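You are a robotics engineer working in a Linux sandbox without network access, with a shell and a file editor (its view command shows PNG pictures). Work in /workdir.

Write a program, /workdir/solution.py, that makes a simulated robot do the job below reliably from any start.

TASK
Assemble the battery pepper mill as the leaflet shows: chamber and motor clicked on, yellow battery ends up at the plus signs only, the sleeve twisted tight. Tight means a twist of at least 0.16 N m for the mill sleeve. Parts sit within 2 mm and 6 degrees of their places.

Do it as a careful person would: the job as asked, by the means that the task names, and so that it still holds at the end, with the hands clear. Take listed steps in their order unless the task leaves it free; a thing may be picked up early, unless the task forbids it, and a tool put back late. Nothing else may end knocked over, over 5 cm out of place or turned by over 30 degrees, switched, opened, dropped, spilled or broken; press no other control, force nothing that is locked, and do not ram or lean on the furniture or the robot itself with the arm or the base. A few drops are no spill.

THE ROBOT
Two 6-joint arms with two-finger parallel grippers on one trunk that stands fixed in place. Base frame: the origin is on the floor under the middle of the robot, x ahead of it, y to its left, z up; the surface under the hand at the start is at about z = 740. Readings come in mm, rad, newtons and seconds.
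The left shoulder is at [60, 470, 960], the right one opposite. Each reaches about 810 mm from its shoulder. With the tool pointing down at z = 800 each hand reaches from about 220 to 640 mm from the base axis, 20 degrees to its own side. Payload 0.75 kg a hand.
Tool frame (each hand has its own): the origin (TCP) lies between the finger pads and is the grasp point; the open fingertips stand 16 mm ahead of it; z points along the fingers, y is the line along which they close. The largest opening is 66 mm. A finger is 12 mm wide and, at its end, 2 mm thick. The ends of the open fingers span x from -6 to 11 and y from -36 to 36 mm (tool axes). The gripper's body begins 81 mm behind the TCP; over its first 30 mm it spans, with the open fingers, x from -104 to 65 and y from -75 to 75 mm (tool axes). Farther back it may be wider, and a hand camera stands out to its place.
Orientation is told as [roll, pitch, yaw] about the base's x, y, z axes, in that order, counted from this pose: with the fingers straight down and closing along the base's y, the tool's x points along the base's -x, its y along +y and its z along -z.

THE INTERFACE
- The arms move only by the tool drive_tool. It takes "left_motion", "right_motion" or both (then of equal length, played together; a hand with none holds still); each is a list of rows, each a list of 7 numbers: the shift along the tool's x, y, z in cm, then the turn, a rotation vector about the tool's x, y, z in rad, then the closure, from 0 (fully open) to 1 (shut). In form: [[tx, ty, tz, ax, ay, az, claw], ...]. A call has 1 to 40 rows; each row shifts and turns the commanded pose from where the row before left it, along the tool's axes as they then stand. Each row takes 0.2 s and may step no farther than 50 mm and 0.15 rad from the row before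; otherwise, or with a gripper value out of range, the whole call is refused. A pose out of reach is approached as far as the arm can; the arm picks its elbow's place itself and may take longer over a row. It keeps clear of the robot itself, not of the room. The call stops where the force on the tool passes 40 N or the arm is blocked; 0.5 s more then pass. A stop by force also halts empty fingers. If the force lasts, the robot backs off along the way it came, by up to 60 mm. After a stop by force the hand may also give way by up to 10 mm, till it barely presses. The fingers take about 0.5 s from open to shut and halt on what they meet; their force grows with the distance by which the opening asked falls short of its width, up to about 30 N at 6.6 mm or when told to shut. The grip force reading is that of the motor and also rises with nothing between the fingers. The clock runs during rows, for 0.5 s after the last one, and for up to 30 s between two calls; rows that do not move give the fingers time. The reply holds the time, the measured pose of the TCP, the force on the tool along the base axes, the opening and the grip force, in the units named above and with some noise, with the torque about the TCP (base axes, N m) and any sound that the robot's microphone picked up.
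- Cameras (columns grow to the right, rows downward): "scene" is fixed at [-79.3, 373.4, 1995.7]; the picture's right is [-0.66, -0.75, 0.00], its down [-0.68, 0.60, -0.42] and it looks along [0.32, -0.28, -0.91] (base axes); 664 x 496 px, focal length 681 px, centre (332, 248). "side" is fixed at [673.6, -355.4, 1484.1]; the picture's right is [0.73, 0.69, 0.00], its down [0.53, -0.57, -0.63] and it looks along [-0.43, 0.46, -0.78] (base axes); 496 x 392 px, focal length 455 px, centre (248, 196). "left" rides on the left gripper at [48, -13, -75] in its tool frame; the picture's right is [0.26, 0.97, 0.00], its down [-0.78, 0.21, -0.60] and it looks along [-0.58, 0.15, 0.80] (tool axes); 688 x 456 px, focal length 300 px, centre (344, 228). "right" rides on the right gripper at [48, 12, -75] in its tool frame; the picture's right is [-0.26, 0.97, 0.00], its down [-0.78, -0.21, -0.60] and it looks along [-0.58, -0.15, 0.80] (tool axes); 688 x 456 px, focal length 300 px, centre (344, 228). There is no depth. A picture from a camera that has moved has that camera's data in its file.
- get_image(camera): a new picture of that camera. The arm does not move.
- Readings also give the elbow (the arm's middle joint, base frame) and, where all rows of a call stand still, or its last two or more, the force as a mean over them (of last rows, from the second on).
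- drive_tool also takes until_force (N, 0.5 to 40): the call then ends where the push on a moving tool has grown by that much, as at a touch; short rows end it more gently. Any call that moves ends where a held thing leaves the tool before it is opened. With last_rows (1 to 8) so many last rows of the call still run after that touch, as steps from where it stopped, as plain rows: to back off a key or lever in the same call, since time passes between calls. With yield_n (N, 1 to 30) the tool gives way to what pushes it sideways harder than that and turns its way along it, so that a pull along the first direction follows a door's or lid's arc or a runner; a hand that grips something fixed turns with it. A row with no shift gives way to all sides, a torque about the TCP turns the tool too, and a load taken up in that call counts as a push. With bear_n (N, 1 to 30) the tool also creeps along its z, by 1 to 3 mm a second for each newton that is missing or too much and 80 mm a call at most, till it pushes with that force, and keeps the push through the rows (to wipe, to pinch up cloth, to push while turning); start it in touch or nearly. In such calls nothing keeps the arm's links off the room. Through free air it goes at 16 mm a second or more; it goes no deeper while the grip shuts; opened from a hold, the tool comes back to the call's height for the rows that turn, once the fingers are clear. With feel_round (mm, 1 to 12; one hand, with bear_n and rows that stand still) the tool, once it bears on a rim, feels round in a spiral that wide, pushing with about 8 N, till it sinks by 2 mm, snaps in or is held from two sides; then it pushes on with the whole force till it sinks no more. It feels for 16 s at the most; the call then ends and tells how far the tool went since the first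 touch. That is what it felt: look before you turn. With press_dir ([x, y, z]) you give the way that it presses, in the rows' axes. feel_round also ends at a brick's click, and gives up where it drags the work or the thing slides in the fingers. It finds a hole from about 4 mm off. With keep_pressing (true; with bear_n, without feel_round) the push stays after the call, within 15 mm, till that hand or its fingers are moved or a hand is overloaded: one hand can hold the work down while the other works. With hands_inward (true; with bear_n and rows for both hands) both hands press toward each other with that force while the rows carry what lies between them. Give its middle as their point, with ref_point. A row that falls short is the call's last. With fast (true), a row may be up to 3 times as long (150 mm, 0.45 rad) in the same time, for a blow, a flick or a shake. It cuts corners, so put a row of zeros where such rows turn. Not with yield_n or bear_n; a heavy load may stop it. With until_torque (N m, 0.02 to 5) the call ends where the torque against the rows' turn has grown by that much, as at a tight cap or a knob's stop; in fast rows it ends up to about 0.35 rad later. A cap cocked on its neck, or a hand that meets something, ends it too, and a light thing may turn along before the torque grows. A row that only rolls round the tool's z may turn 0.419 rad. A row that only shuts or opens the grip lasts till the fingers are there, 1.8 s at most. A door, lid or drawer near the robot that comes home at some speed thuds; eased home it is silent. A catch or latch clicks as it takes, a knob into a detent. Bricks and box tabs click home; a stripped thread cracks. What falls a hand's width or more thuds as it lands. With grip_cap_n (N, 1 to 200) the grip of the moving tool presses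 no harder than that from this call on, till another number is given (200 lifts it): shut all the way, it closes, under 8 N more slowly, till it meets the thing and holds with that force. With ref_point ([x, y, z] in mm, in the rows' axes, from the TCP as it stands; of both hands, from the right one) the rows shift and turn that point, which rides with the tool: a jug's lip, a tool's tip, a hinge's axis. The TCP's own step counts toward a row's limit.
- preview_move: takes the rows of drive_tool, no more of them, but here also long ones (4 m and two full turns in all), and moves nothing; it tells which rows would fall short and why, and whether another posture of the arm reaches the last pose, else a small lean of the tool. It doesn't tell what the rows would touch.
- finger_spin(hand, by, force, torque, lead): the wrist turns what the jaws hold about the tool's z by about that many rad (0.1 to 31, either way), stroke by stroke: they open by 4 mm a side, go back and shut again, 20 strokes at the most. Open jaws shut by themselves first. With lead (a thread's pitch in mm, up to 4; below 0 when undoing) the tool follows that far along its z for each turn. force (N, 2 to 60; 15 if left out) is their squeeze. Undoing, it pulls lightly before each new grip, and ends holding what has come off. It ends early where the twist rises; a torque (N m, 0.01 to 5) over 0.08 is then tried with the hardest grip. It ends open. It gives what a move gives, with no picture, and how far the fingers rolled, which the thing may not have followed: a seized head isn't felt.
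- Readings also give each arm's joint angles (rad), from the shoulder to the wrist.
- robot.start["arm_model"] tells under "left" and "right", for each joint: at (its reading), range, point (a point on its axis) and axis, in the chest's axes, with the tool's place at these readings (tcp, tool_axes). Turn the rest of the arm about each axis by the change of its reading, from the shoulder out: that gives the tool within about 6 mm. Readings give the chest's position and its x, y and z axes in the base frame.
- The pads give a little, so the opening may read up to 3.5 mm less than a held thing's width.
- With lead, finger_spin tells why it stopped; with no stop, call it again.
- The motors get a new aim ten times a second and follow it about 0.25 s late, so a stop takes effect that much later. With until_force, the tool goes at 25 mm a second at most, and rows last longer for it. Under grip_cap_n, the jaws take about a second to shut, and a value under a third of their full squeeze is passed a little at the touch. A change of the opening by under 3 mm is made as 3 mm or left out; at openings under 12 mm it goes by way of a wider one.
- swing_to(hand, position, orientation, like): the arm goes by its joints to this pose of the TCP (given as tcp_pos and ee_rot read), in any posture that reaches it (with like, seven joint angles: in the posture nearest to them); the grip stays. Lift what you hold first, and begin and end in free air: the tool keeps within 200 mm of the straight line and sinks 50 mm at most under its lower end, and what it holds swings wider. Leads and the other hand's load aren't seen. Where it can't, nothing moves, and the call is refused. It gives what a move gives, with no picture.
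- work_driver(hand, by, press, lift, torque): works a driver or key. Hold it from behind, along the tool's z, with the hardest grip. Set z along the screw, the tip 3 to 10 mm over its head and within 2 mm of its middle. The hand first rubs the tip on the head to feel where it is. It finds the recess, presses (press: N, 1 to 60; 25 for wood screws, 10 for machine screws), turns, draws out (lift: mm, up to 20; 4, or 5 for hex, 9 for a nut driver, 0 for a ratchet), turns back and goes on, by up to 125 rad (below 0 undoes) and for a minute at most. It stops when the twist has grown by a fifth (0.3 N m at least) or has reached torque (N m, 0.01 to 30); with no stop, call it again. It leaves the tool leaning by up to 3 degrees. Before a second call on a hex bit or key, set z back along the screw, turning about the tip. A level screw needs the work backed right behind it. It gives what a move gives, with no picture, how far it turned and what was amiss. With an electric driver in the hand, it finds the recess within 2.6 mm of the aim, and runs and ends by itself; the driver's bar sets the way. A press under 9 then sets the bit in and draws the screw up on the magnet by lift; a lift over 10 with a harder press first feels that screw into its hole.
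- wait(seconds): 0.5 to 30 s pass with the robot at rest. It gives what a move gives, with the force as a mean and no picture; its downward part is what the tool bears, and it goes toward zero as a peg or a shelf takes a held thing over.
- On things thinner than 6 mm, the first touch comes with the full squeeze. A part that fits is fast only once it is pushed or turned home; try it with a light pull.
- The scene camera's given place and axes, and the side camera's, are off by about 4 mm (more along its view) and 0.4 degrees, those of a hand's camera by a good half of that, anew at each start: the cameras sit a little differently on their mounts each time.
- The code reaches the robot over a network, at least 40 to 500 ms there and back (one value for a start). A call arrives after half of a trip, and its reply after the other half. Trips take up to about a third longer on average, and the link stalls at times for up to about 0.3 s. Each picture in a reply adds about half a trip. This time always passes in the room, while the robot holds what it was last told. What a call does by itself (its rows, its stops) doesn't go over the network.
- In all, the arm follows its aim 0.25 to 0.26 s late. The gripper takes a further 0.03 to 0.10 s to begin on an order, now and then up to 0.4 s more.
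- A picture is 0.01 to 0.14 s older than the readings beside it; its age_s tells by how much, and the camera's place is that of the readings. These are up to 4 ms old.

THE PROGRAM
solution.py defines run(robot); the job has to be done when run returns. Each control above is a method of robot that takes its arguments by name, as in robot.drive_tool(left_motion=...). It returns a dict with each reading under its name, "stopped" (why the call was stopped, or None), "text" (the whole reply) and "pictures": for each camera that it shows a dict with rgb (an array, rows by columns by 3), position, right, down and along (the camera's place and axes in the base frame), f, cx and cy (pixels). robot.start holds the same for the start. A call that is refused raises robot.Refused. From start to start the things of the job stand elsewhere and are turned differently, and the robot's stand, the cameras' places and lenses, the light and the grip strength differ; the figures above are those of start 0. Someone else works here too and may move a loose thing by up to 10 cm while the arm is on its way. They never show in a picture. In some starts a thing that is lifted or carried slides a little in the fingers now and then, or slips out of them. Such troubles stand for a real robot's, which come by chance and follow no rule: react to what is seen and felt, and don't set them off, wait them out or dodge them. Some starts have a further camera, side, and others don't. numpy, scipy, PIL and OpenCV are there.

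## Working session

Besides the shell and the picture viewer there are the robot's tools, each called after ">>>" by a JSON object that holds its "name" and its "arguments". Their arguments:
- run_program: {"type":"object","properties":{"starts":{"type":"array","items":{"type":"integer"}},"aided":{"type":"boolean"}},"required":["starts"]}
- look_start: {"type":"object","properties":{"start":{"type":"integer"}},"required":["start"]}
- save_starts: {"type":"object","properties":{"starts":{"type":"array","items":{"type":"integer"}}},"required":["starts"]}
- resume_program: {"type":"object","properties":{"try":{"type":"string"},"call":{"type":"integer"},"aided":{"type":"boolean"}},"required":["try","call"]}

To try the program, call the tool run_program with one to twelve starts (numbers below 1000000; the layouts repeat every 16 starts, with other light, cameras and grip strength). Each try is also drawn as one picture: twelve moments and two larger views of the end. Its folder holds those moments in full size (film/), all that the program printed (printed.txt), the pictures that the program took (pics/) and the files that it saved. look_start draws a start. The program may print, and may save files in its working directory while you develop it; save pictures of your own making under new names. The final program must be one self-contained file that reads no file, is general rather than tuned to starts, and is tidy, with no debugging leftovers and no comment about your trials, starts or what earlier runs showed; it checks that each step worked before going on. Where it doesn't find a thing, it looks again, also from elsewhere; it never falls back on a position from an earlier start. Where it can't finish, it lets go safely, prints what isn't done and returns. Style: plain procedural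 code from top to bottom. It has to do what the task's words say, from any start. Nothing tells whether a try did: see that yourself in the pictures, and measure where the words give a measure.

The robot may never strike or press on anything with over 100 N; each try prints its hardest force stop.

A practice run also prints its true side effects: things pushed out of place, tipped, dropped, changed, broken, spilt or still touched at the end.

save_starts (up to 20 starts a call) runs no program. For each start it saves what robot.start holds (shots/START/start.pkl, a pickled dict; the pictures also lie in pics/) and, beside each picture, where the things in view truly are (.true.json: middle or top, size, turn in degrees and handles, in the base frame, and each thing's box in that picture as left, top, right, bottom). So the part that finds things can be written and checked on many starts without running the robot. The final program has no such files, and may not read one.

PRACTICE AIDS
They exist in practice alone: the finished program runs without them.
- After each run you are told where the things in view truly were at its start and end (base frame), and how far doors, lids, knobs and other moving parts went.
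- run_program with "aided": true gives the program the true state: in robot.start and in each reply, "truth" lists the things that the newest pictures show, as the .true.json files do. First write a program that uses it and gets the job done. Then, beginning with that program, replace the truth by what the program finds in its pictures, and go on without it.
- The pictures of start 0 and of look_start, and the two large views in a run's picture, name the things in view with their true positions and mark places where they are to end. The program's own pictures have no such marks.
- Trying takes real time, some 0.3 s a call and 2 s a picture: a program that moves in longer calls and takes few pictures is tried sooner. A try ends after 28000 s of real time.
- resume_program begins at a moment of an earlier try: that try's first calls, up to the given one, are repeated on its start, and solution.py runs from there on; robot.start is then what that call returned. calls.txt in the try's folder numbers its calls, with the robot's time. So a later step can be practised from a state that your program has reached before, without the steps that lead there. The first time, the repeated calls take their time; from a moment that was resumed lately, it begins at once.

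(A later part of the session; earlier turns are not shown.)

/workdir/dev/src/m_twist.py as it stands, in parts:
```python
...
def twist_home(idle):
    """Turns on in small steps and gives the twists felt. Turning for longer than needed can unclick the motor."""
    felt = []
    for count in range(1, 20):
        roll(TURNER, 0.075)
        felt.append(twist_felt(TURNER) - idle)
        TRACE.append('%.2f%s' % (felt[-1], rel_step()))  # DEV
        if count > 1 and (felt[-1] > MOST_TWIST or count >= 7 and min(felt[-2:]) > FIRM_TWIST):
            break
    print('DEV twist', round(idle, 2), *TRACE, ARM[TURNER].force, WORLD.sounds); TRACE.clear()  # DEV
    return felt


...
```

```bash
cd /workdir && sed -i 's/count >= 7 and min/count >= 8 and min/' dev/src/m_twist.py; F='^DEV (fit|centre|press|labels|glide)'; grep -vE "$F" runs/041_start215/log.txt | grep -B22 -A28 "chamber is not where" | cut -c1-200
```

```text
=== mill 2 [384.6 108.6 750.6] cpu 68 MB 450
DEV locate burr shaft 3 2 0.41 0.36 0.41 0.40 0.33 0.40 0.38 best 0.41 [-0.  -0.2  0.1] 0.7
DEV seated? [(0.4, 229), (0.12, 284), (0.11, 289)] 
DEV off seat burr shaft [-0.5  0.9  0.1] 0.6 0.4 229 
CHECKPOINT 7 call 321 t 442.5
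=== mill 3 [384.9 107.3 750.4] cpu 69 MB 450
DEV locate chamber 1 2 0.60 0.49 0.60 0.60 0.59 0.60 0.60 best 0.60 [-0.2  0.2  1.1] 0.2
DEV examine chamber [(0.6, 577, 20), (0.2, 562, 0), (0.46, 559, 160), (0.21, 566, 180)] [-0. -0.  0.] [524.7 142.5 770.5]
DEV plan chamber 0.95 left (30, 5) 463.1
DEV locate chamber 1 1 0.69 0.67 0.24 0.66 0.66 0.66 0.67 best 0.69 [ 0.6 -0.  -1.8] 0.2
DEV closed chamber 48.6 26.3
DEV locate chamber 1 1 0.67 0.67 0.67 0.21 0.23 0.18 0.11 0.15 0.12 0.09 0.14 0.15 best 0.67 [-0.9  0.1  0.6] 0.6
DEV locate chamber 1 1 0.57 0.57 0.43 0.19 0.21 0.21 0.13 0.16 0.14 0.12 0.14 0.11 best 0.57 [-0.  -0.1  0.1] 0.2
DEV locate burr shaft 3 2 0.43 0.18 0.36 0.41 0.18 0.16 0.43 best 0.43 [ 0.6  1.7 -0.3] 0.4
DEV lined [True, True, True] [-0.1  0.  -0.1] 0.55 0.44
DEV height 0.9 entry 7 goal -2.0 [-2.8  2.7  7.9]
   #402 drive_tool {}: heard: snap
DEV eased 12 [-0.3  0.  -1.1] [ 2.9 -5.9 12.1]
CHECKPOINT 8 call 407 t 550.2
=== mill 3 [385.2 109.1 749.8] cpu 79 MB 450
DEV locate chamber 4 2 0.43 0.44 0.43 0.29 0.42 0.43 0.43 best 0.43 [ 0.5 -2.6  0.1] 0.5
DEV seated? [(0.59, 502), (0.55, 498)] 
564 s: the chamber is not where it was taken to be
CHECKPOINT 9 call 418 t 569.2
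=== mill 3 [385.6 106.6 750.1] cpu 82 MB 450
DEV locate sleeve 1 5 0.58 best 0.58 [ 0.1  0.  -0.1] 0.1
DEV locate motor 1 5 0.54 best 0.54 [-0.1  0.  -0.1] 0.2
DEV locate battery 1 5 0.48 best 0.48 [ 0.1  0.  -0.1] 0.0
DEV locate battery 1 5 0.45 best 0.45 [ 0.2 -0.2  0. ] 0.0
DEV locate battery 1 5 0.52 best 0.52 [ 0.   0.1 -0.4] 0.0
DEV locate battery 1 5 0.46 best 0.46 [ 0.1 -0.  -0.1] 0.0
DEV locate burr shaft 3 5 0.27 best 0.18 [0. 0. 0.] 0.0
DEV locate burr shaft 3 5 0.06 best 0.18 [0. 0. 0.] 0.0
DEV locate burr shaft 3 5 0.28 best 0.18 [0. 0. 0.] 0.0
DEV locate burr shaft 3 5 0.04 best 0.18 [0. 0. 0.] 0.0
DEV locate burr shaft 3 5 0.04 best 0.18 [0. 0. 0.] 0.0
DEV locate burr shaft 3 5 0.08 best 0.18 [0. 0. 0.] 0.0
DEV locate burr shaft 3 5 0.08 best 0.18 [0. 0. 0.] 0.0
DEV locate burr shaft 3 5 0.05 best 0.18 [0. 0. 0.] 0.0
DEV found foot [([386.0, 106.0, 769.0], 0.25), ([386.0, 107.0, 770.0], 0.23)]
DEV found burr ring [([270.0, -478.0, 751.0], 0.37), ([421.0, -478.0, 754.0], 0.36)]
DEV found chamber [([436.0, -484.0, 764.0], 0.33), ([520.0, -453.0, 766.0], 0.24)]
DEV found burr shaft [([292.0, -470.0, 767.0], 0.35), ([515.0, -440.0, 772.0], 0.28)]
670 s: not to be seen: foot
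CHECKPOINT 10 call 501 t 697.6
=== mill 0 [] cpu 107 MB 459
DEV locate sleeve 1 5 0.63 best 0.63 [-0.1 -0.1 -0.1] 0.5
DEV locate motor 1 5 0.50 best 0.50 [ 0.2 -0.2 -0.2] 0.0
DEV locate battery 1 5 0.45 best 0.45 [-0.   0.1  0. ] 0.0
DEV locate battery 1 5 0.47 best 0.47 [-0.1  0.3 -0.3] 0.0
DEV locate battery 1 5 0.51 best 0.51 [ 0.   0.1 -0.4] 0.1
```

```bash
cd /workdir && F='^DEV (fit|centre|press|labels)'; grep -vE "$F" runs/041_start220/log.txt | awk '/DEV detour/{n++} n>=1' | head -50 | cut -c1-330
```

```text
DEV detour 0.2070960615488806 left [350. 300. 758.] burr shaft
DEV locate burr shaft 1 1 0.54 0.21 0.18 0.54 0.19 0.53 0.54 best 0.54 [ 0.2 -0.1  0.5] 0.0
DEV glide 40.6(5.0,0.0|4) 38.9(1.2,0.0|2) 32.1(0.5,0.0|5) 23.8(0.8,0.0|5) 18.5(1.2,0.0|5) 13.6(0.9,0.0|5) 10.5(0.3,0.0|5) 8.3(1.3,0.0|5) 4.6(1.3,0.0|5) 3.0(0.6,0.0|4) 1.7(1.3,0.0|5) -0.3(0.8,0.0|5)
DEV closed burr shaft 10.4 32.8
DEV locate burr shaft 1 1 0.47 0.46 0.45 0.25 0.26 0.23 0.22 0.12 0.23 0.15 0.13 0.11 best 0.47 [-0.3 -0.   0.3] 0.7
DEV locate burr shaft 1 1 0.48 0.46 0.48 0.21 0.23 0.19 0.20 0.10 0.16 0.12 0.09 0.14 best 0.48 [-0.2 -0.  -0.4] 3.0
DEV glide 48.3(0.6,0.0|9)
360 s: something is in the way where the burr shaft is to be set down
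CHECKPOINT 6 call 263 t 363.5
=== mill 2 [315.1  58.5 740.3] cpu 69 MB 448
DEV plan burr shaft 0.0 None None 363.5
DEV detour 0.24447657363797254 left [350. 300. 758.] burr shaft
DEV locate burr shaft 1 1 0.45 0.30 0.46 0.24 0.31 0.24 0.28 0.18 0.19 0.18 0.16 0.16 best 0.45 [ 1.3 -0.2 -2.5] 10.5
374 s: the burr shaft has slid in the fingers
CHECKPOINT 7 call 270 t 379.8
=== mill 2 [315.1  58.5 740.3] cpu 77 MB 448
DEV plan burr shaft 0.0 None None 379.8
DEV detour 0.24861589892014807 left [350. 300. 758.] burr shaft
DEV locate burr shaft 1 1 0.45 0.46 0.35 0.26 0.31 0.23 0.22 0.19 0.19 0.17 0.24 0.16 best 0.45 [ 0.1  0.1 -0.1] 0.2
DEV glide 46.4(1.1,0.0|6) 41.8(1.5,0.0|11) 35.2(2.8,0.0|16) 35.5(1.8,0.0|10)
396 s: something is in the way where the burr shaft is to be set down
CHECKPOINT 8 call 282 t 399.3
=== mill 2 [315.1  58.5 740.3] cpu 84 MB 448
DEV locate burr shaft 1 1 0.31 0.24 0.43 0.25 0.43 0.19 0.24 0.22 0.19 0.17 0.22 0.18 best 0.43 [ 1.7  0.3 -2.1] 22.0
401 s: the burr shaft has slid in the fingers
DEV glide 59.1(3.3,0.0|5) 58.3(1.8,0.0|0) 51.4(0.8,0.0|4) 43.5(1.6,0.0|4) 35.6(1.2,0.0|4) 28.1(0.7,0.0|4) 23.6(0.8,0.0|13) 20.3(2.3,0.0|19) 12.8(1.0,0.0|12) 12.4(0.7,2.8|18) 10.2(2.5,0.0|20) 9.7(2.6,0.0|18) 9.7(2.2,0.0|12) 9.7(1.7,2.4|21) 8.8(2.0,0.0|24) 7.9(2.4,0.0|24) 5.0(2.2,0.0|21) 1.7(0.3,0.0|14) -2.2(2.2,0.0|18)
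428 s: the burr shaft is not where it was taken to be
CHECKPOINT 9 call 313 t 431.4
=== mill 2 [315.1  58.5 740.3] cpu 86 MB 448
DEV locate sleeve 1 5 0.66 best 0.66 [ 0.  -0.1 -0.4] 0.1
DEV locate motor 1 5 0.45 best 0.45 [-0.2 -0.1 -0. ] 0.1
DEV locate battery 1 5 0.50 best 0.50 [-0.  -0.1 -0.4] 0.0
DEV locate battery 1 5 0.56 best 0.56 [-0.3 -0.1 -0.4] 0.0
DEV locate battery 1 5 0.48 best 0.48 [0.2 0.  0.2] 0.0
DEV locate battery 1 5 0.53 best 0.53 [-0.2 -0.  -0.2] 0.0
DEV locate chamber 1 5 0.08 best 0.62 [0. 0. 0.] 0.0
DEV locate burr ring 2 5 0.66 best 0.66 [-0.2 -0.1  0.2] 0.4
DEV locate burr ring 2 5 0.66 best 0.66 [2.2 1.2 0.2] 0.4
DEV locate burr ring 2 5 0.66 best 0.66 [-1.8  2.4  0.2] 0.4
DEV locate burr ring 2 5 0.19 best 0.58 [0. 0. 0.] 0.0
DEV found chamber [([271.0, -411.0, 765.0], 0.25), ([270.0, -410.0, 765.0], 0.24)]
DEV seated? [(0.06, 234), (0.09, 232), (0.21, 339)] 
DEV found burr shaft [([350.0, 301.0, 757.0], 0.4), ([350.0, 303.0, 779.0], 0.31)]
529 s: not to be seen: chamber
CHECKPOINT 10 call 395 t 547.8
=== mill 2 [314.9  58.5 740.5] cpu 102 MB 466
DEV locate burr shaft 1 2 0.49 0.13 0.18 0.28 0.18 0.19 0.50 best 0.49 [ 0.5 -0.5  0.2] 0.5
DEV examine burr shaft [(0.49, 279, 94), (0.22, 280, 90)] [ 0.  -0.1  0. ] [350.2 300.7 757.4]
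DEV plan burr shaft 0.24 left (75, 14) 560.9
DEV locate burr shaft 1 1 0.51 0.15 0.14 0.50 0.50 0.22 0.37 best 0.51 [-0.3  0.1  0.2] 0.1
```

```bash
cd /workdir && ls dev dev/src && wc -l dev/src/* && ls runs | tail -12
```

```text
dev:
ba2.py
ba3.py
base0.py
base1.py
build.py
cal
d1.py
d2.py
e1.py
e10.py
e11.py
e12.py
e2.py
e3.py
e4.py
e5.py
e6.py
e7.py
e8.py
e9.py
ed.py
extra6.txt
fitcal.py
full.py
g1.py
h.py
holds.py
hough.py
kin.py
lg.sh
lint.py
load.py
m1.png
m2.png
mosaic.py
p1.py
p2.py
plot.py
recal.py
sf.py
sfm.py
sfm_004_start0_left.pkl
sfm_004_start0_right.pkl
sfm_004_start6_left.pkl
sfm_004_start6_right.pkl
sg.py
src
src_031
survey_design.py
tr.sh

dev/src:
a_head.py
b_kin.py
c_move.py
d_cam.py
d_shape.py
e_cal.py
f_fit.py
g_find.py
h_plan.py
i_look.py
j_grip.py
k_pick.py
l_place.py
m_twist.py
n_search.py
o_main.py
z_dev.py
    97 dev/src/a_head.py
    90 dev/src/b_kin.py
   135 dev/src/c_move.py
   109 dev/src/d_cam.py
   152 dev/src/d_shape.py
   148 dev/src/e_cal.py
   209 dev/src/f_fit.py
   255 dev/src/g_find.py
   177 dev/src/h_plan.py
    82 dev/src/i_look.py
   262 dev/src/j_grip.py
   276 dev/src/k_pick.py
   243 dev/src/l_place.py
   121 dev/src/m_twist.py
   115 dev/src/n_search.py
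    96 dev/src/o_main.py
    62 dev/src/z_dev.py
  2629 total
039_start207
040_start201
041_start208
041_start209
041_start211
041_start212
041_start213
041_start215
041_start220
041_start221
041_start222
041_start223
```

```bash
cd /workdir && cat dev/src/k_pick.py
```

```text
# ---------------------------------------------------------------- measuring parts

SURE = 0.28
# How far a part may be off, as shifts and turns: in the tool's axes when held, else in those of the base.
IN_HAND = np.array([2.5, 0.5, 2.5, 0.025, 0.1, 0.025])
ON_TABLE = np.array([2.0, 2.0, 1.0, 0.01, 0.01, 0.001])
NEARBY = np.vstack([np.zeros(3), ring_points(14.0, 0.0, AZIMUTHS[::6])])


def others_than(*parts):
    return [part for part in WORLD.parts if part not in parts]


def loose_parts(shape):
    return [part for part in others_than(*WORLD.mill) if part.shape is shape]


def group_score(group):
    """How well the last fit laid the edges of some parts on those in the pictures, from 0 to 1."""
    support = sum(part.support for part in group)
    return sum(part.score * part.support for part in group) / support if support >= 25 else 0.0


def states(parts):
    return [(part, dict(vars(part))) for part in parts]


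def recall(saved, rot=np.eye(3), shift=0.0):
    for part, state in saved:
        vars(part).update(state, pos=rot @ state['pos'] + shift, rot=rot @ state['rot'])


def refit(groups, views, **options):
    """Fits groups of parts to pictures and tells whether they show each group; if not, nothing is moved."""
    before = states(part for group, _ in groups for part in group)
    if views:
        fit_groups(groups, views, WORLD.parts, **options)
        if all(group_score(group) > SURE for group, _ in groups):
            return True
    recall(before)
    return False


def best_fit(group, views, moves, spread):
    """Like refit, for a group that may have moved: it is tried after each move (a turn and a shift)."""
    before, best = states(group), (0.0, None)
    for i, (rot, shift) in enumerate(moves if views else ()):
        recall(before, rot, shift)
        for share, starts in ((1.0, 100), (0.8, 30)):
            fit_groups([(group, share * spread)], views, WORLD.parts, starts=starts)
        score, support = group_score(group), sum(part.support for part in group)
        merit = score * support ** 0.5 * (score > SURE) * (0.85 if i else 1)
        best = max(best, (merit, states(group)), key=lambda tried: tried[0])
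        TRACE.append('%.2f' % group_score(group))  # DEV
    recall(best[1] or before)
    print('DEV locate', group[-1].shape.name, len(group), len(views), *TRACE[:12], 'best %.2f' % group_score(group), (middle(group[0]) - middle(Record(**before[0][1]))).round(1), np.degrees(angle_between(group[0].rot[:, 2], before[0][1]['rot'][:, 2])).round(1)); TRACE.clear()  # DEV
    return best[1] is not None


def locate(group, views, shifts=NEARBY):
    return best_fit(group, views, [(np.eye(3), shift) for shift in shifts], ON_TABLE * [2.5, 2.5, 1, 1, 1, 1])


def colour_at(part, radius, heights, colour, views):
    """How like a colour (0 to 1) some rings round a part look, where the pictures show them."""
    rings, seen = ring_points(radius, np.array(heights)[:, None], AZIMUTHS).reshape(-1, 3), [np.zeros(5)]
    for view in views:
        pos, rot = world_pose(part, view)
        points = pos + rings @ rot.T
        seen.append(sample(layers(view)[colour], project(view, points)[0][None])[0, visible(view, points, WORLD.parts)])
    return np.concatenate(seen).mean() / 255


def polarity(battery, views):
    """Above 0 if a battery's yellow end is where its model has it, below 0 if it is the other end."""
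    return sum(sign * (colour_at(battery, 7.5, heights, 'yellow', views) - colour_at(battery, 7.5, heights, 'green', views))
               for heights, sign in (((39, 45), 1), ((5, 11), -1)))


def lose(part):
    WORLD.parts.remove(part)
    WORLD.decoys.append(part)
    WORLD.in_doubt = True
    raise Trouble(f'the {part.shape.name} is not where it was taken to be')


def examine(hand, part):
    """Fits a loose part to close pictures, trying it upright and the other way round too. Gives the pictures."""
    shape, views, others = part.shape, inspect(hand, part, 2), others_than(part)
    if not views:
        raise Trouble(f'the {hand} hand finds no place from which to see the {shape.name}')
    locate([part], views)
    twins = []
    for start in (part, flipped(part)):
        twins.append(new_part(shape, start.pos, start.rot))
        fit_part(twins[-1], views, 2.5, 0.1, others, starts=50)
        if abs(start.rot[2, 2]) > 0.9:
            axis = np.sign(start.rot[2, 2]) * UP
            centre = np.r_[middle(part)[:2], WORLD.floor[cells(middle(part))] + shape.height / 2]
            twins.append(new_part(shape, centre - axis * shape.height / 2, aligned(twins[-1].rot, UP, axis)))
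            fit_groups([([twins[-1]], ON_TABLE * [1.3, 1.3, 1, 0.6, 0.6, 1])], views, others, starts=50)
    best = max(twins, key=lambda twin: twin.score * twin.support ** 0.5 * (1 + 0.1 * (twin.rot[2, 2] > 0.999)))
    print('DEV examine', shape.name, [(round(float(t.score), 2), int(t.support), round(float(np.degrees(np.arccos(t.rot[2, 2]))))) for t in twins], (middle(best) - middle(part)).round(1), middle(best).round(1))  # DEV
    if best.score < SURE:
        lose(part)
    part.pos, part.rot = best.pos, best.rot
    print('DEV polarity', polarity(part, views)) if shape is BATTERY else 0  # DEV
    if (shape is RING and part.rot[2, 2] < -0.5) or (shape is BATTERY and polarity(part, views) < 0):
        part.pos, part.rot = flipped(part).pos, flipped(part).rot
    note_cradle(part)
    return views


def between_pads(part):
    """Whether the axis of a held part passes behind the fingertips."""
    points = part.pos + steps(0, part.shape.height, 1)[:, None] * part.rot[:, 2]
    return np.any((np.abs(points[:, 0] - PAD_MIDDLE) < 8) & (points[:, 2] < FINGERTIP))


def check_hold(hand):
    """Looks how the part lies in the hand: it may slide, or swing about the line between the pads."""
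    part, view = ARM[hand].held, steady_look(hand)
    pinch, centre, axis = part.reach * UP, middle(part), part.rot[:, 2]
    swings = about(1, np.radians([0, 15, -15, 30, -30, 45, -45, 60, -60, 75, -75, 90, -90]))
    moves = [(rot, pinch + outward * UP - rot @ (pinch + slide * axis))
             for slide, outward in ((0, 0), (-10, 0), (10, 0), (0, 8)) for rot in swings]
    seen = holds(hand, part.shape) and best_fit([part], [view], moves, IN_HAND * [1.5, 1, 1.5, 1, 1, 1])
    part.slipping = not (seen and between_pads(part))
    if part.slipping:
        raise Trouble(f'the {part.shape.name} is not held as it should be')
    if norm(middle(part) - centre) > 7 or angle_between(part.rot[:, 2], axis) > 0.15:
        raise Trouble(f'the {part.shape.name} has slid in the fingers')
    return view


# ---------------------------------------------------------------- picking up and setting down

def holds(hand, shape):
    return -6 < ARM[hand].width - WIDTH[shape] < 2.5


def centre_on(hand, pos, rot):
    """Brings the middle between the fingers onto that of this pose, so that both touch at once."""
    for _ in range(4):
        aside = pose_error(hand, pos, rot)[0] @ rot * [1, 1, 0]
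        TRACE.append('c%.1f,%.1f' % tuple(aside[:2]))  # DEV
        if np.all(np.abs(aside) < [0.9, 0.45, 1]):
            break
        nudge(hand, np.zeros(3), 0.7 * rot @ aside, rot)
    print('DEV centre', *TRACE) if LOUD > 1 else 0; TRACE.clear()  # DEV


def grasp(hand, part, grip, like):
    """Advances the open fingers round a part and shuts them, gently at first."""
    rot = aligned(like, grip.rot[:, 2], part.rot[:, 2])
    pos = part.pos - rot @ grip.pos
    if glide(hand, pos, rot, np.zeros(3), rot[:, 2]) < 3:
        centre_on(hand, pos, rot)
        set_opening(hand, 0.0, grip_cap_n=6)
        set_opening(hand, 0.0, grip_cap_n=200)
        pause()
        print('DEV closed', part.shape.name, ARM[hand].width, WORLD.reply[hand + '_gripper_force'])  # DEV
        if holds(hand, part.shape):
            return
    open_and_leave(hand, opening_for(part.shape), -stand_off(grip) * rot[:, 2])
    raise Trouble(f'the fingers did not get hold of the {part.shape.name}')


def open_and_leave(hand, width, shift):
    set_opening(hand, width)
    pause()
    shift_hand(hand, shift)


def pick(hand, part, grip, views):
    """Takes a part up from where it lies. If it does not stay put in the fingers, it is lowered back."""
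    value, q = table_options(hand, grip, part, [part])
    set_opening(hand, opening_for(part.shape))
    best = choose(hand, value, q[1], f'take the {part.shape.name}')
    views, examined = views + [steady_look(hand)], middle(part)
    if not locate([part], views[-1:]) or norm(middle(part) - examined) > 5:
        raise Trouble(f'the {part.shape.name} is not seen where it lay a moment ago')
    fit_part(part, views, 1.5, 0.03, WORLD.parts)
    grasp(hand, part, grip, forward(hand, q[0, best])[1])
    (origin, frame), lying = tool_pose(hand), states([part])
    pos, rot = (part.pos - origin) @ frame, frame.T @ part.rot
    along = (grip.reach * UP - pos) @ rot[:, 2]
    pinch, level = (pos + along * rot[:, 2]) * [1, 0, 1], unit(rot[:, 2] * [1, 0, 1])
    part.pos, part.rot, part.reach = pinch - along * level, aligned(rot, UP, level), grip.reach
    part.hand, ARM[hand].held = hand, part
    shift_hand(hand, 45 * UP)
    withdraw(hand)
    if not attempt(lambda: check_hold(hand)):
        if holds(hand, part.shape):
            glide(hand, origin, frame, np.zeros(3), -UP)
            let_go(hand, opening_for(part.shape), -stand_off(grip) * frame[:, 2])
            recall(lying)
        raise Trouble(f'the {part.shape.name} has to be taken anew')


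def let_go(hand, width, shift):
    part = ARM[hand].held
    (part.pos, part.rot), part.hand, ARM[hand].held = world_pose(part), None, None
    open_and_leave(hand, width, shift)


def put_down(hand, place):
    """Sets the held part down on the table."""
    part = ARM[hand].held
    park(OTHER[hand])
    value, q = table_options(hand, part, place, [part])
    best = choose(hand, value, q[2], f'set the {part.shape.name} down')
    check_hold(hand)
    rot = aligned(forward(hand, q[0, best])[1], part.rot[:, 2], place.rot[:, 2])
    if glide(hand, place.pos - rot @ part.pos - 2 * UP, rot, middle(part), -UP) > 7:
        raise Trouble(f'something is in the way where the {part.shape.name} is to be set down')
    let_go(hand, opening_for(part.shape), -stand_off(part) * rot[:, 2])


def lower_blindly(hand):
    """Lowers a part that is held in an unknown way onto a free spot until it touches, and lets go."""
    part, rot = ARM[hand].held, tool_axes(AZIMUTHS, np.pi / 2, 0.0)
    park(OTHER[hand])
    for place in table_places(part, [hand]):
        pos = np.r_[middle(place)[:2], WORLD.floor[cells(middle(place))] + FINGERTIP + 3]
        value, q = ease(hand, pos, rot, [part.shape.height * UP])
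        if value.any():
            value[value > 0] *= ramp(clearance(hand, q[0, value > 0], FULL_OPENING), -1, 9)
            glide(hand, pos, rot[choose(hand, value, q[1], f'lay the {part.shape.name} down')], np.zeros(3), -UP)
            let_go(hand, FULL_OPENING, 60 * UP)
            lose(part)
    raise Trouble(f'there is no room to lay the {part.shape.name} down')


def detours(part, options, goal, least):
    """Moves on the table that open a way from a part to a goal: (value, hand, grip, place, the part to move)."""
    yield stopover_toward(part, options, goal) + (part,)
    for other in others_than(part, *WORLD.mill):
        if not part.hand and norm(middle(other) - middle(part)) < 200:
            freed = best_way(takes(part, [part, other]), options, goal, [part, other])[0]
            if freed > least:
                yield stopover(other, lambda place: freed * (norm(middle(place) - middle(part)) > 150)) + (other,)


def get_hold(part, options, goal):
    """Takes a part with a grip that brings it to a goal, and gives the hand.

    Where there is no good grip, it moves the part or one that is in the way instead, and gives None.
    """
    def plan():
        return best_way(takes(part, [part]), options, goal, [part])

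    views = []
    if not part.hand:
        hand = plan()[1] or ('left' if part.pos[1] > 0 else 'right')
        park(OTHER[hand])
        views = examine(hand, part)
    value, hand, grip = plan()
    print('DEV plan', part.shape.name, round(value, 2), hand, grip and (round(np.degrees(np.arccos(-grip.rot[2, 2]))), grip.reach), WORLD.reply['t'])  # DEV
    place, moved = None, part
    if value < 0.2:
        detour = max(detours(part, options, goal, 2 * value), key=lambda way: way[0])
        print('DEV detour', detour[0], detour[1], detour[3] and middle(detour[3]), detour[4].shape.name)  # DEV
        if detour[0] > (2 + 2 * WORLD.detours) * value:
            value, hand, grip, place, moved = detour
            WORLD.detours += 1
    if not hand:
        raise Trouble(f'there is no way to take the {part.shape.name} to its place')
    park(OTHER[hand])
    if not moved.hand:
        pick(hand, moved, grip, views if moved is part else examine(hand, moved))
    if place:
        put_down(hand, place)
    return None if place else hand
```

```bash
cd /workdir && cat dev/src/h_plan.py dev/src/c_move.py
```

```text
# ---------------------------------------------------------------- keeping clear of things

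TRUNK = [hull([(x, y, z) for y in span for x, z in ((-200, 500), (-200, top), (back, top), (192, ledge), (192, 500))])
         for span, back, top, ledge in (((-340, 340), 90, 960, 848), ((330, 620), 135, 1020, 900),
                                        ((-620, -330), 135, 1020, 900))]
LINK = convex([(-30, -40, 40, -40, 40), (330, -40, 40, -40, 40)], 400)
TRAVEL_GAP = 20.0


def arm_solids(hand, q):
    """A hand and its forearm as convex solids, each with the frame that it is given in."""
    _, joints, pos, rot = chain(hand, q)
    solids = [(solid, pos, rot) for solid in BODY]
    for side in (1, -1):
        solids += [(solid, pos + side * ARM[hand].width / 2 * rot[:, 1], rot * [1, side, 1]) for solid in FINGER]
    for start, end in (joints[1:3], joints[2:4]):
        solids.append((LINK, start, upright_to(unit(end - start))))
    return solids


def clearance(hand, q, width=None, load=None, ignore=(), other=None, aloft=False):
    """The smallest gap between an arm and anything else, for each of some postures.

    The load is the part in the hand, if it is to count; other is the posture of the other arm.
    Aloft, the gap to the table counts for less, so that ways lead high over whatever lies there.
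    """
    q, width = np.atleast_2d(q), ARM[hand].width if width is None else width
    finger = np.concatenate([solid.skin for solid in FINGER + FINGER_END]) + [0, width / 2, 0]
    local = [finger, finger * [1, -1, 1]] + [solid.skin for solid in BODY]
    local = np.concatenate(local + ([load.pos + load.shape.skin @ load.rot.T] if load else []))
    _, joints, pos, rot = chain(hand, q)
    forearm = joints[:, 2, None] + np.linspace(0, 1, 8)[:, None] * (joints[:, 3] - joints[:, 2])[:, None]
    points = np.concatenate([pos[:, None] + local @ rot.transpose(0, 2, 1), forearm], axis=1).astype(np.float32)
    padding = np.r_[ramp(local[:, 2], -20, -70) * 6, np.full(8, 42.0)]
    gap = (points[..., 2] - WORLD.floor[cells(points)] - padding) * (0.3 if aloft else 1) + padding
    partner = OTHER[hand]
    things = [(solid, np.zeros(3), np.eye(3)) for solid in WORLD.stands + WORLD.clutter + WORLD.posts + TRUNK]
    things += arm_solids(partner, posture(partner) if other is None else other)
    things += [(part.shape, *world_pose(part)) for part in WORLD.parts + WORLD.decoys * WORLD.in_doubt
               if part.hand != hand and part not in ignore]
    coordinates = points.transpose(0, 2, 1).copy()
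    low, high = coordinates.min(axis=2) - 70, coordinates.max(axis=2) + 70
    for thing, origin, axes in things:
        round_part = hasattr(thing, 'field')
        corners = origin + (thing.skin if round_part else thing.corners) @ axes.T
        near = np.all((low < corners.max(axis=0)) & (high > corners.min(axis=0)), axis=1)
        if near.any():
            distance = shape_distance if round_part else solid_distance
            gap[near] = np.minimum(gap[near], distance(thing, (points[near] - origin) @ axes))
    return (gap - padding).min(axis=1)


def sweep(a, b):
    """About how far the gripper's parts go between two postures."""
    return norm((b - a) * [500, 500, 450, 250, 300, 110])


def plan_path(hand, goal):
    """Postures to pass through on the way to the goal: two random trees, grown until they meet, or None."""
    ends, load = np.array([posture(hand), goal]), ARM[hand].held
    end_gaps = clearance(hand, ends, load=load, aloft=True)

    def free_share(a, b):
        line = np.linspace(a, b, int(sweep(a, b) / 14) + 2)
        needed = (end_gaps - 1.5 + 0.06 * sweep(line[:, None], ends)).min(axis=1).clip(max=TRAVEL_GAP)
        for first in range(0, len(line), 24):
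            blocked = clearance(hand, line[first:first + 24], load=load, aloft=True) < needed[first:first + 24]
            if blocked.any():
                return max(first + blocked.argmax() - 2, 0) / (len(line) - 1)
        return 1.0

    def grow(tree, target):
        branch = min(tree, key=lambda b: sweep(b[-1], target))
        share = free_share(branch[-1], target)
        if share > 0:
            tree.append(branch + [branch[-1] + share * (target - branch[-1])])
        return share

    rng, trees = WORLD.rng, [[[ends[0]]], [[ends[1]]]]
    if end_gaps[1] < 1:
        return None
    if free_share(*ends) == 1:
        return [goal]
    for attempt in range(300):
        side = attempt % 2
        target = ends[side] + rng.random() * (ends[1 - side] - ends[side]) * (attempt % 4 > 1)
        target = target + (0.3 + attempt / 100) * rng.normal([0, -0.7, 0, 0, 0, 0], [0.5, 0.4, 0.5, 0.5, 0.5, 0.5])
        if grow(trees[side], target.clip(JOINT_LOW, JOINT_HIGH)) and grow(trees[1 - side], trees[side][-1][-1]) == 1:
            path, short = trees[0][-1] + trees[1][-1][-2::-1], [ends[0]]
            while len(path) > 1:
                skip = next((i for i in range(len(path) - 1, 1, -1) if free_share(path[0], path[i]) == 1), 1)
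                path = path[skip:]
                short.append(path[0])
            return short[1:]
    return None


def take_path(hand, path):
    for via in path:
        follow(hand, [via])
    print('DEV arrived', hand, len(path), (tool_pose(hand)[0] - forward(hand, path[-1])[0]).round(1), np.degrees(norm(turn_vector(tool_pose(hand)[1] @ forward(hand, path[-1])[1].T))).round(1), (1000 * (posture(hand) - path[-1])).round(), path[-1]) if LOUD > 2 else 0  # DEV


def travel(hand, goal):
    """Takes an arm to a posture through free air."""
    path = plan_path(hand, goal)
    if not path:
        raise Trouble(f'there is no free way for the {hand} hand')
    take_path(hand, path)


def parked(hand):
    return mirrored_posture(hand, PARKING)


def park(hand):
    if sweep(posture(hand), parked(hand)) > 40:
        travel(hand, parked(hand))


def line_to(hand, pos, rot, spacing=12.0):
    """Postures along the straight line from the tool's present pose to this one."""
    q, (start, axes), path = posture(hand), tool_pose(hand), []
    swing = turn_vector(rot @ axes.T)
    for share in np.linspace(0, 1, int(max(norm(pos - start), 150 * norm(swing)) / spacing) + 2)[1:]:
        q = posture_near(hand, start + share * (pos - start), turn(share * swing) @ axes, q)
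        path.append(q)
    return path


def shift_hand(hand, shift):
    """A straight move that keeps the tool's orientation."""
    pos, rot = tool_pose(hand)
    follow(hand, line_to(hand, pos + shift, rot), fine=True)


def withdraw(hand):
    """Takes a hand that is close to something away from it: upward with a load, else where there is most room."""
    load = ARM[hand].held
    for _ in range(6):
        if clearance(hand, posture(hand), load=load)[0] > (TRAVEL_GAP if load else 12):
            break
        pos, rot = tool_pose(hand)
        ways = [UP] if load else [-rot[:, 2], UP]
        shift_hand(hand, 25 * max(ways, key=lambda way: clearance(hand, line_to(hand, pos + 25 * way, rot)).mean()))


def glide(hand, pos, rot, point, way):
    """Advances a point of the tool along a line to its place in this pose, in short, corrected steps.

    Tells how far short of it the tool has stayed. Where something blocks it, it takes the push off again.
    """
    arm = ARM[hand]
    lag, friction, unloaded, waited = 0.0, 6.0, arm.command, 0
    for _ in range(90):
        miss = pose_error(hand, pos, rot, point)[0]
        left = miss @ way
        aside, step = miss - left * way, min(left, np.clip(left / 4, 1.5, 8.0))
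        TRACE.append('%.1f(%.1f,%.1f|%.0f)' % (left, norm(aside), lag, -arm.force @ way))  # DEV
        if left < 0.4:
            break
        if norm(aside) > 2.5 and waited < 4:
            nudge(hand, point, 0.6 * aside, rot)
            waited += 1
            continue
        nudge(hand, point, step * way + 0.5 * aside, rot)
        gained, push = left - pose_error(hand, pos, rot, point)[0] @ way, -arm.force @ way
        lag = lag + step - gained if gained < 0.4 * step else 0.0
        if lag == 0:
            friction, unloaded = max(push, 0.7 * friction + 0.3 * push), arm.command
        elif lag > 14 or (lag > 2 and push > friction + 3):
            drive(hand, [unloaded])
            break
    print('DEV glide', *TRACE) if LOUD > 1 else 0; TRACE.clear()  # DEV
    return left


# ---------------------------------------------------------------- moving the arms

# Friction lets each joint trail its command either way, the more the farther out the hand's weight hangs.
# The shoulder also sags.
PLAY = np.array([0.0017, 0.0055, 0.002, 0.0018, 0.0035, 0.0025])
PLAY_PER_MM = np.array([0, 2.7e-5, 1.4e-5, 0, 0, 0])
SAG = np.array([0, 0.008, 0, 0, 0, 0])
STIFFNESS = np.array([150.0, 200.0, 330.0, 50.0, 90.0, 40.0]) * 1000
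LEVER = np.array([500.0, 500.0, 400.0, 200.0, 250.0, 60.0])


def take_readings(reply):
    for hand, arm in ARM.items():
        arm.read_pos = np.array(reply[hand + '_tcp_pos'])
        arm.read_rot = (Rotation.from_euler('xyz', reply[hand + '_ee_rot']).as_matrix()
                        @ np.diag([-1.0, 1.0, -1.0]))
        joints = np.delete(reply[hand + '_joint angles'], 2)
        arm.read = posture_near(hand, arm.read_pos, arm.read_rot, joints, ideal=True)
        arm.width = reply[hand + '_width']
        arm.force = np.array(reply[hand + '_ft_force'])
        arm.moment = np.array(reply[hand + '_moment'])
    WORLD.reply = reply
    WORLD.sounds += ''.join(line for line in reply['text'].splitlines() if line.startswith('heard'))
    return reply


def start_arms(robot):
    WORLD.robot, WORLD.sounds = robot, ''
    for hand in HANDS:
        ARM[hand] = Record(claw=0.0, held=None, adrift=False, ways=np.zeros(6), sag=SAG, biases=[])
        set_calibration(hand, np.zeros(30))
    take_readings(robot.start)
    for arm in ARM.values():
        arm.command = arm.read.copy()


def posture(hand):
    """The true joint angles."""
    return ARM[hand].read + joint_error(hand, ARM[hand].read)


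def tool_pose(hand):
    return forward(hand, posture(hand))


def rows_through(hand, commands):
    """Rows of drive_tool that take the command through these postures, straight in joint space."""
    arm = ARM[hand]
    rows, last = [], arm.command
    for command in commands:
        for count in itertools.count(max(1, int(np.abs(command - last).max() / 0.2 + 0.999))):
            pos, rot = forward(hand, np.linspace(last, command, count + 1), ideal=True)
            shifts = np.einsum('nji,nj->ni', rot[:-1], np.diff(pos, axis=0))
            turns = turn_vector(rot[:-1].transpose(0, 2, 1) @ rot[1:])
            if norm(shifts).max() < 48 and norm(turns).max() < 0.145:
                break
        rows += np.c_[shifts / 10, turns, np.full(count, arm.claw)].tolist()
        last = command
    return rows


def drive(hand, commands, rest=0, **options):
    """Plays a list of commanded postures, and then some rows at rest."""
    arm = ARM[hand]
    rows = rows_through(hand, commands) + [[0.0] * 6 + [arm.claw]] * rest
    for first in range(0, len(rows), 40):
        reply = take_readings(WORLD.robot.drive_tool(**{hand + '_motion': rows[first:first + 40]}, **options))
        if reply['stopped'] or any(key.startswith(hand + ' hand') for key in reply):
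            arm.command, arm.ways, arm.adrift = arm.read.copy(), np.zeros(6), not reply['stopped']
            raise Trouble(f'the {hand} hand was stopped: {reply["stopped"] or "a row fell short"}')
    arm.command = ([arm.command] + commands)[-1]


def anchor(hand):
    """Makes the commanded pose known again, after a row fell short, by commanding the pose that is read."""
    arm = ARM[hand]
    command = arm.read.copy()
    take_readings(WORLD.robot.swing_to(
        hand=hand, position=WORLD.reply[hand + '_tcp_pos'], orientation=WORLD.reply[hand + '_ee_rot'],
        like=WORLD.reply[hand + '_joint angles']))
    arm.command, arm.adrift = command, False


def pause():
    take_readings(WORLD.robot.wait(seconds=0.5))


def joint_play(hand, q):
    pos, rot = forward(hand, q)
    return PLAY + PLAY_PER_MM * np.abs(jacobian(hand, q, pos - 130 * rot[:, 2])[2])


def follow(hand, path, fine=False):
    """Moves along true postures, taking up the play of each joint that has to move.

    A fine move builds on the present command, so that it also makes up for a steady error.
    """
    arm, play, first = ARM[hand], joint_play(hand, path[-1]), posture(hand)
    lag = arm.command - arm.read
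    slack = np.where(SAG > 0, np.clip(lag + arm.sag, -play, play), arm.ways * play)
    last, commands, error = first, [], lag - slack if fine else -SAG
    for q in path:
        moving = np.abs(q - last) * LEVER > 0.1
        slack = np.where(moving, np.sign(q - last) * play, slack)
        last = np.where(moving, q, last)
        commands.append(last - joint_error(hand, last) + slack + error)
    drive(hand, commands)
    arm.ways = np.sign(slack)
    sag = np.clip(arm.ways * play - arm.command + arm.read, 0, 2.3 * SAG)
    arm.sag = np.where((posture(hand) - first) * arm.ways * LEVER > 1, 0.4 * arm.sag + 0.6 * sag, arm.sag)


def nudge(hand, point, shift, rot):
    """A short step of a point of the tool. A stiff joint is not turned back a little if the others can step in."""
    q, (pos, axes), weight = posture(hand), tool_pose(hand), np.array([1, 1, 1, 70, 70, 70])
    jac = jacobian(hand, q, pos + axes @ point) * weight[:, None]
    wanted = np.r_[shift, 0.5 * turn_vector(rot @ axes.T)] * weight
    change = np.linalg.solve(jac, wanted)
    idle = (change * ARM[hand].ways < 0) & (np.abs(change) < joint_play(hand, q)) & (PLAY_PER_MM > 0)
    instead = np.linalg.lstsq(jac * ~idle, wanted, rcond=None)[0]
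    will_do = norm(jac[:3] @ instead - shift) < max(0.5, 0.45 * norm(shift))
    follow(hand, [q + (instead if will_do else change)], fine=True)


def pose_error(hand, pos, rot, point=np.zeros(3)):
    """How far a point of the tool (tool frame) is from where this pose puts it, and the angle."""
    p, r = tool_pose(hand)
    return pos + rot @ point - p - r @ point, norm(turn_vector(rot @ r.T))


def set_opening(hand, width, **options):
    ARM[hand].claw = float(np.clip(1 - width / FULL_OPENING, 0, 1))
    drive(hand, [], rest=1, **options)
```

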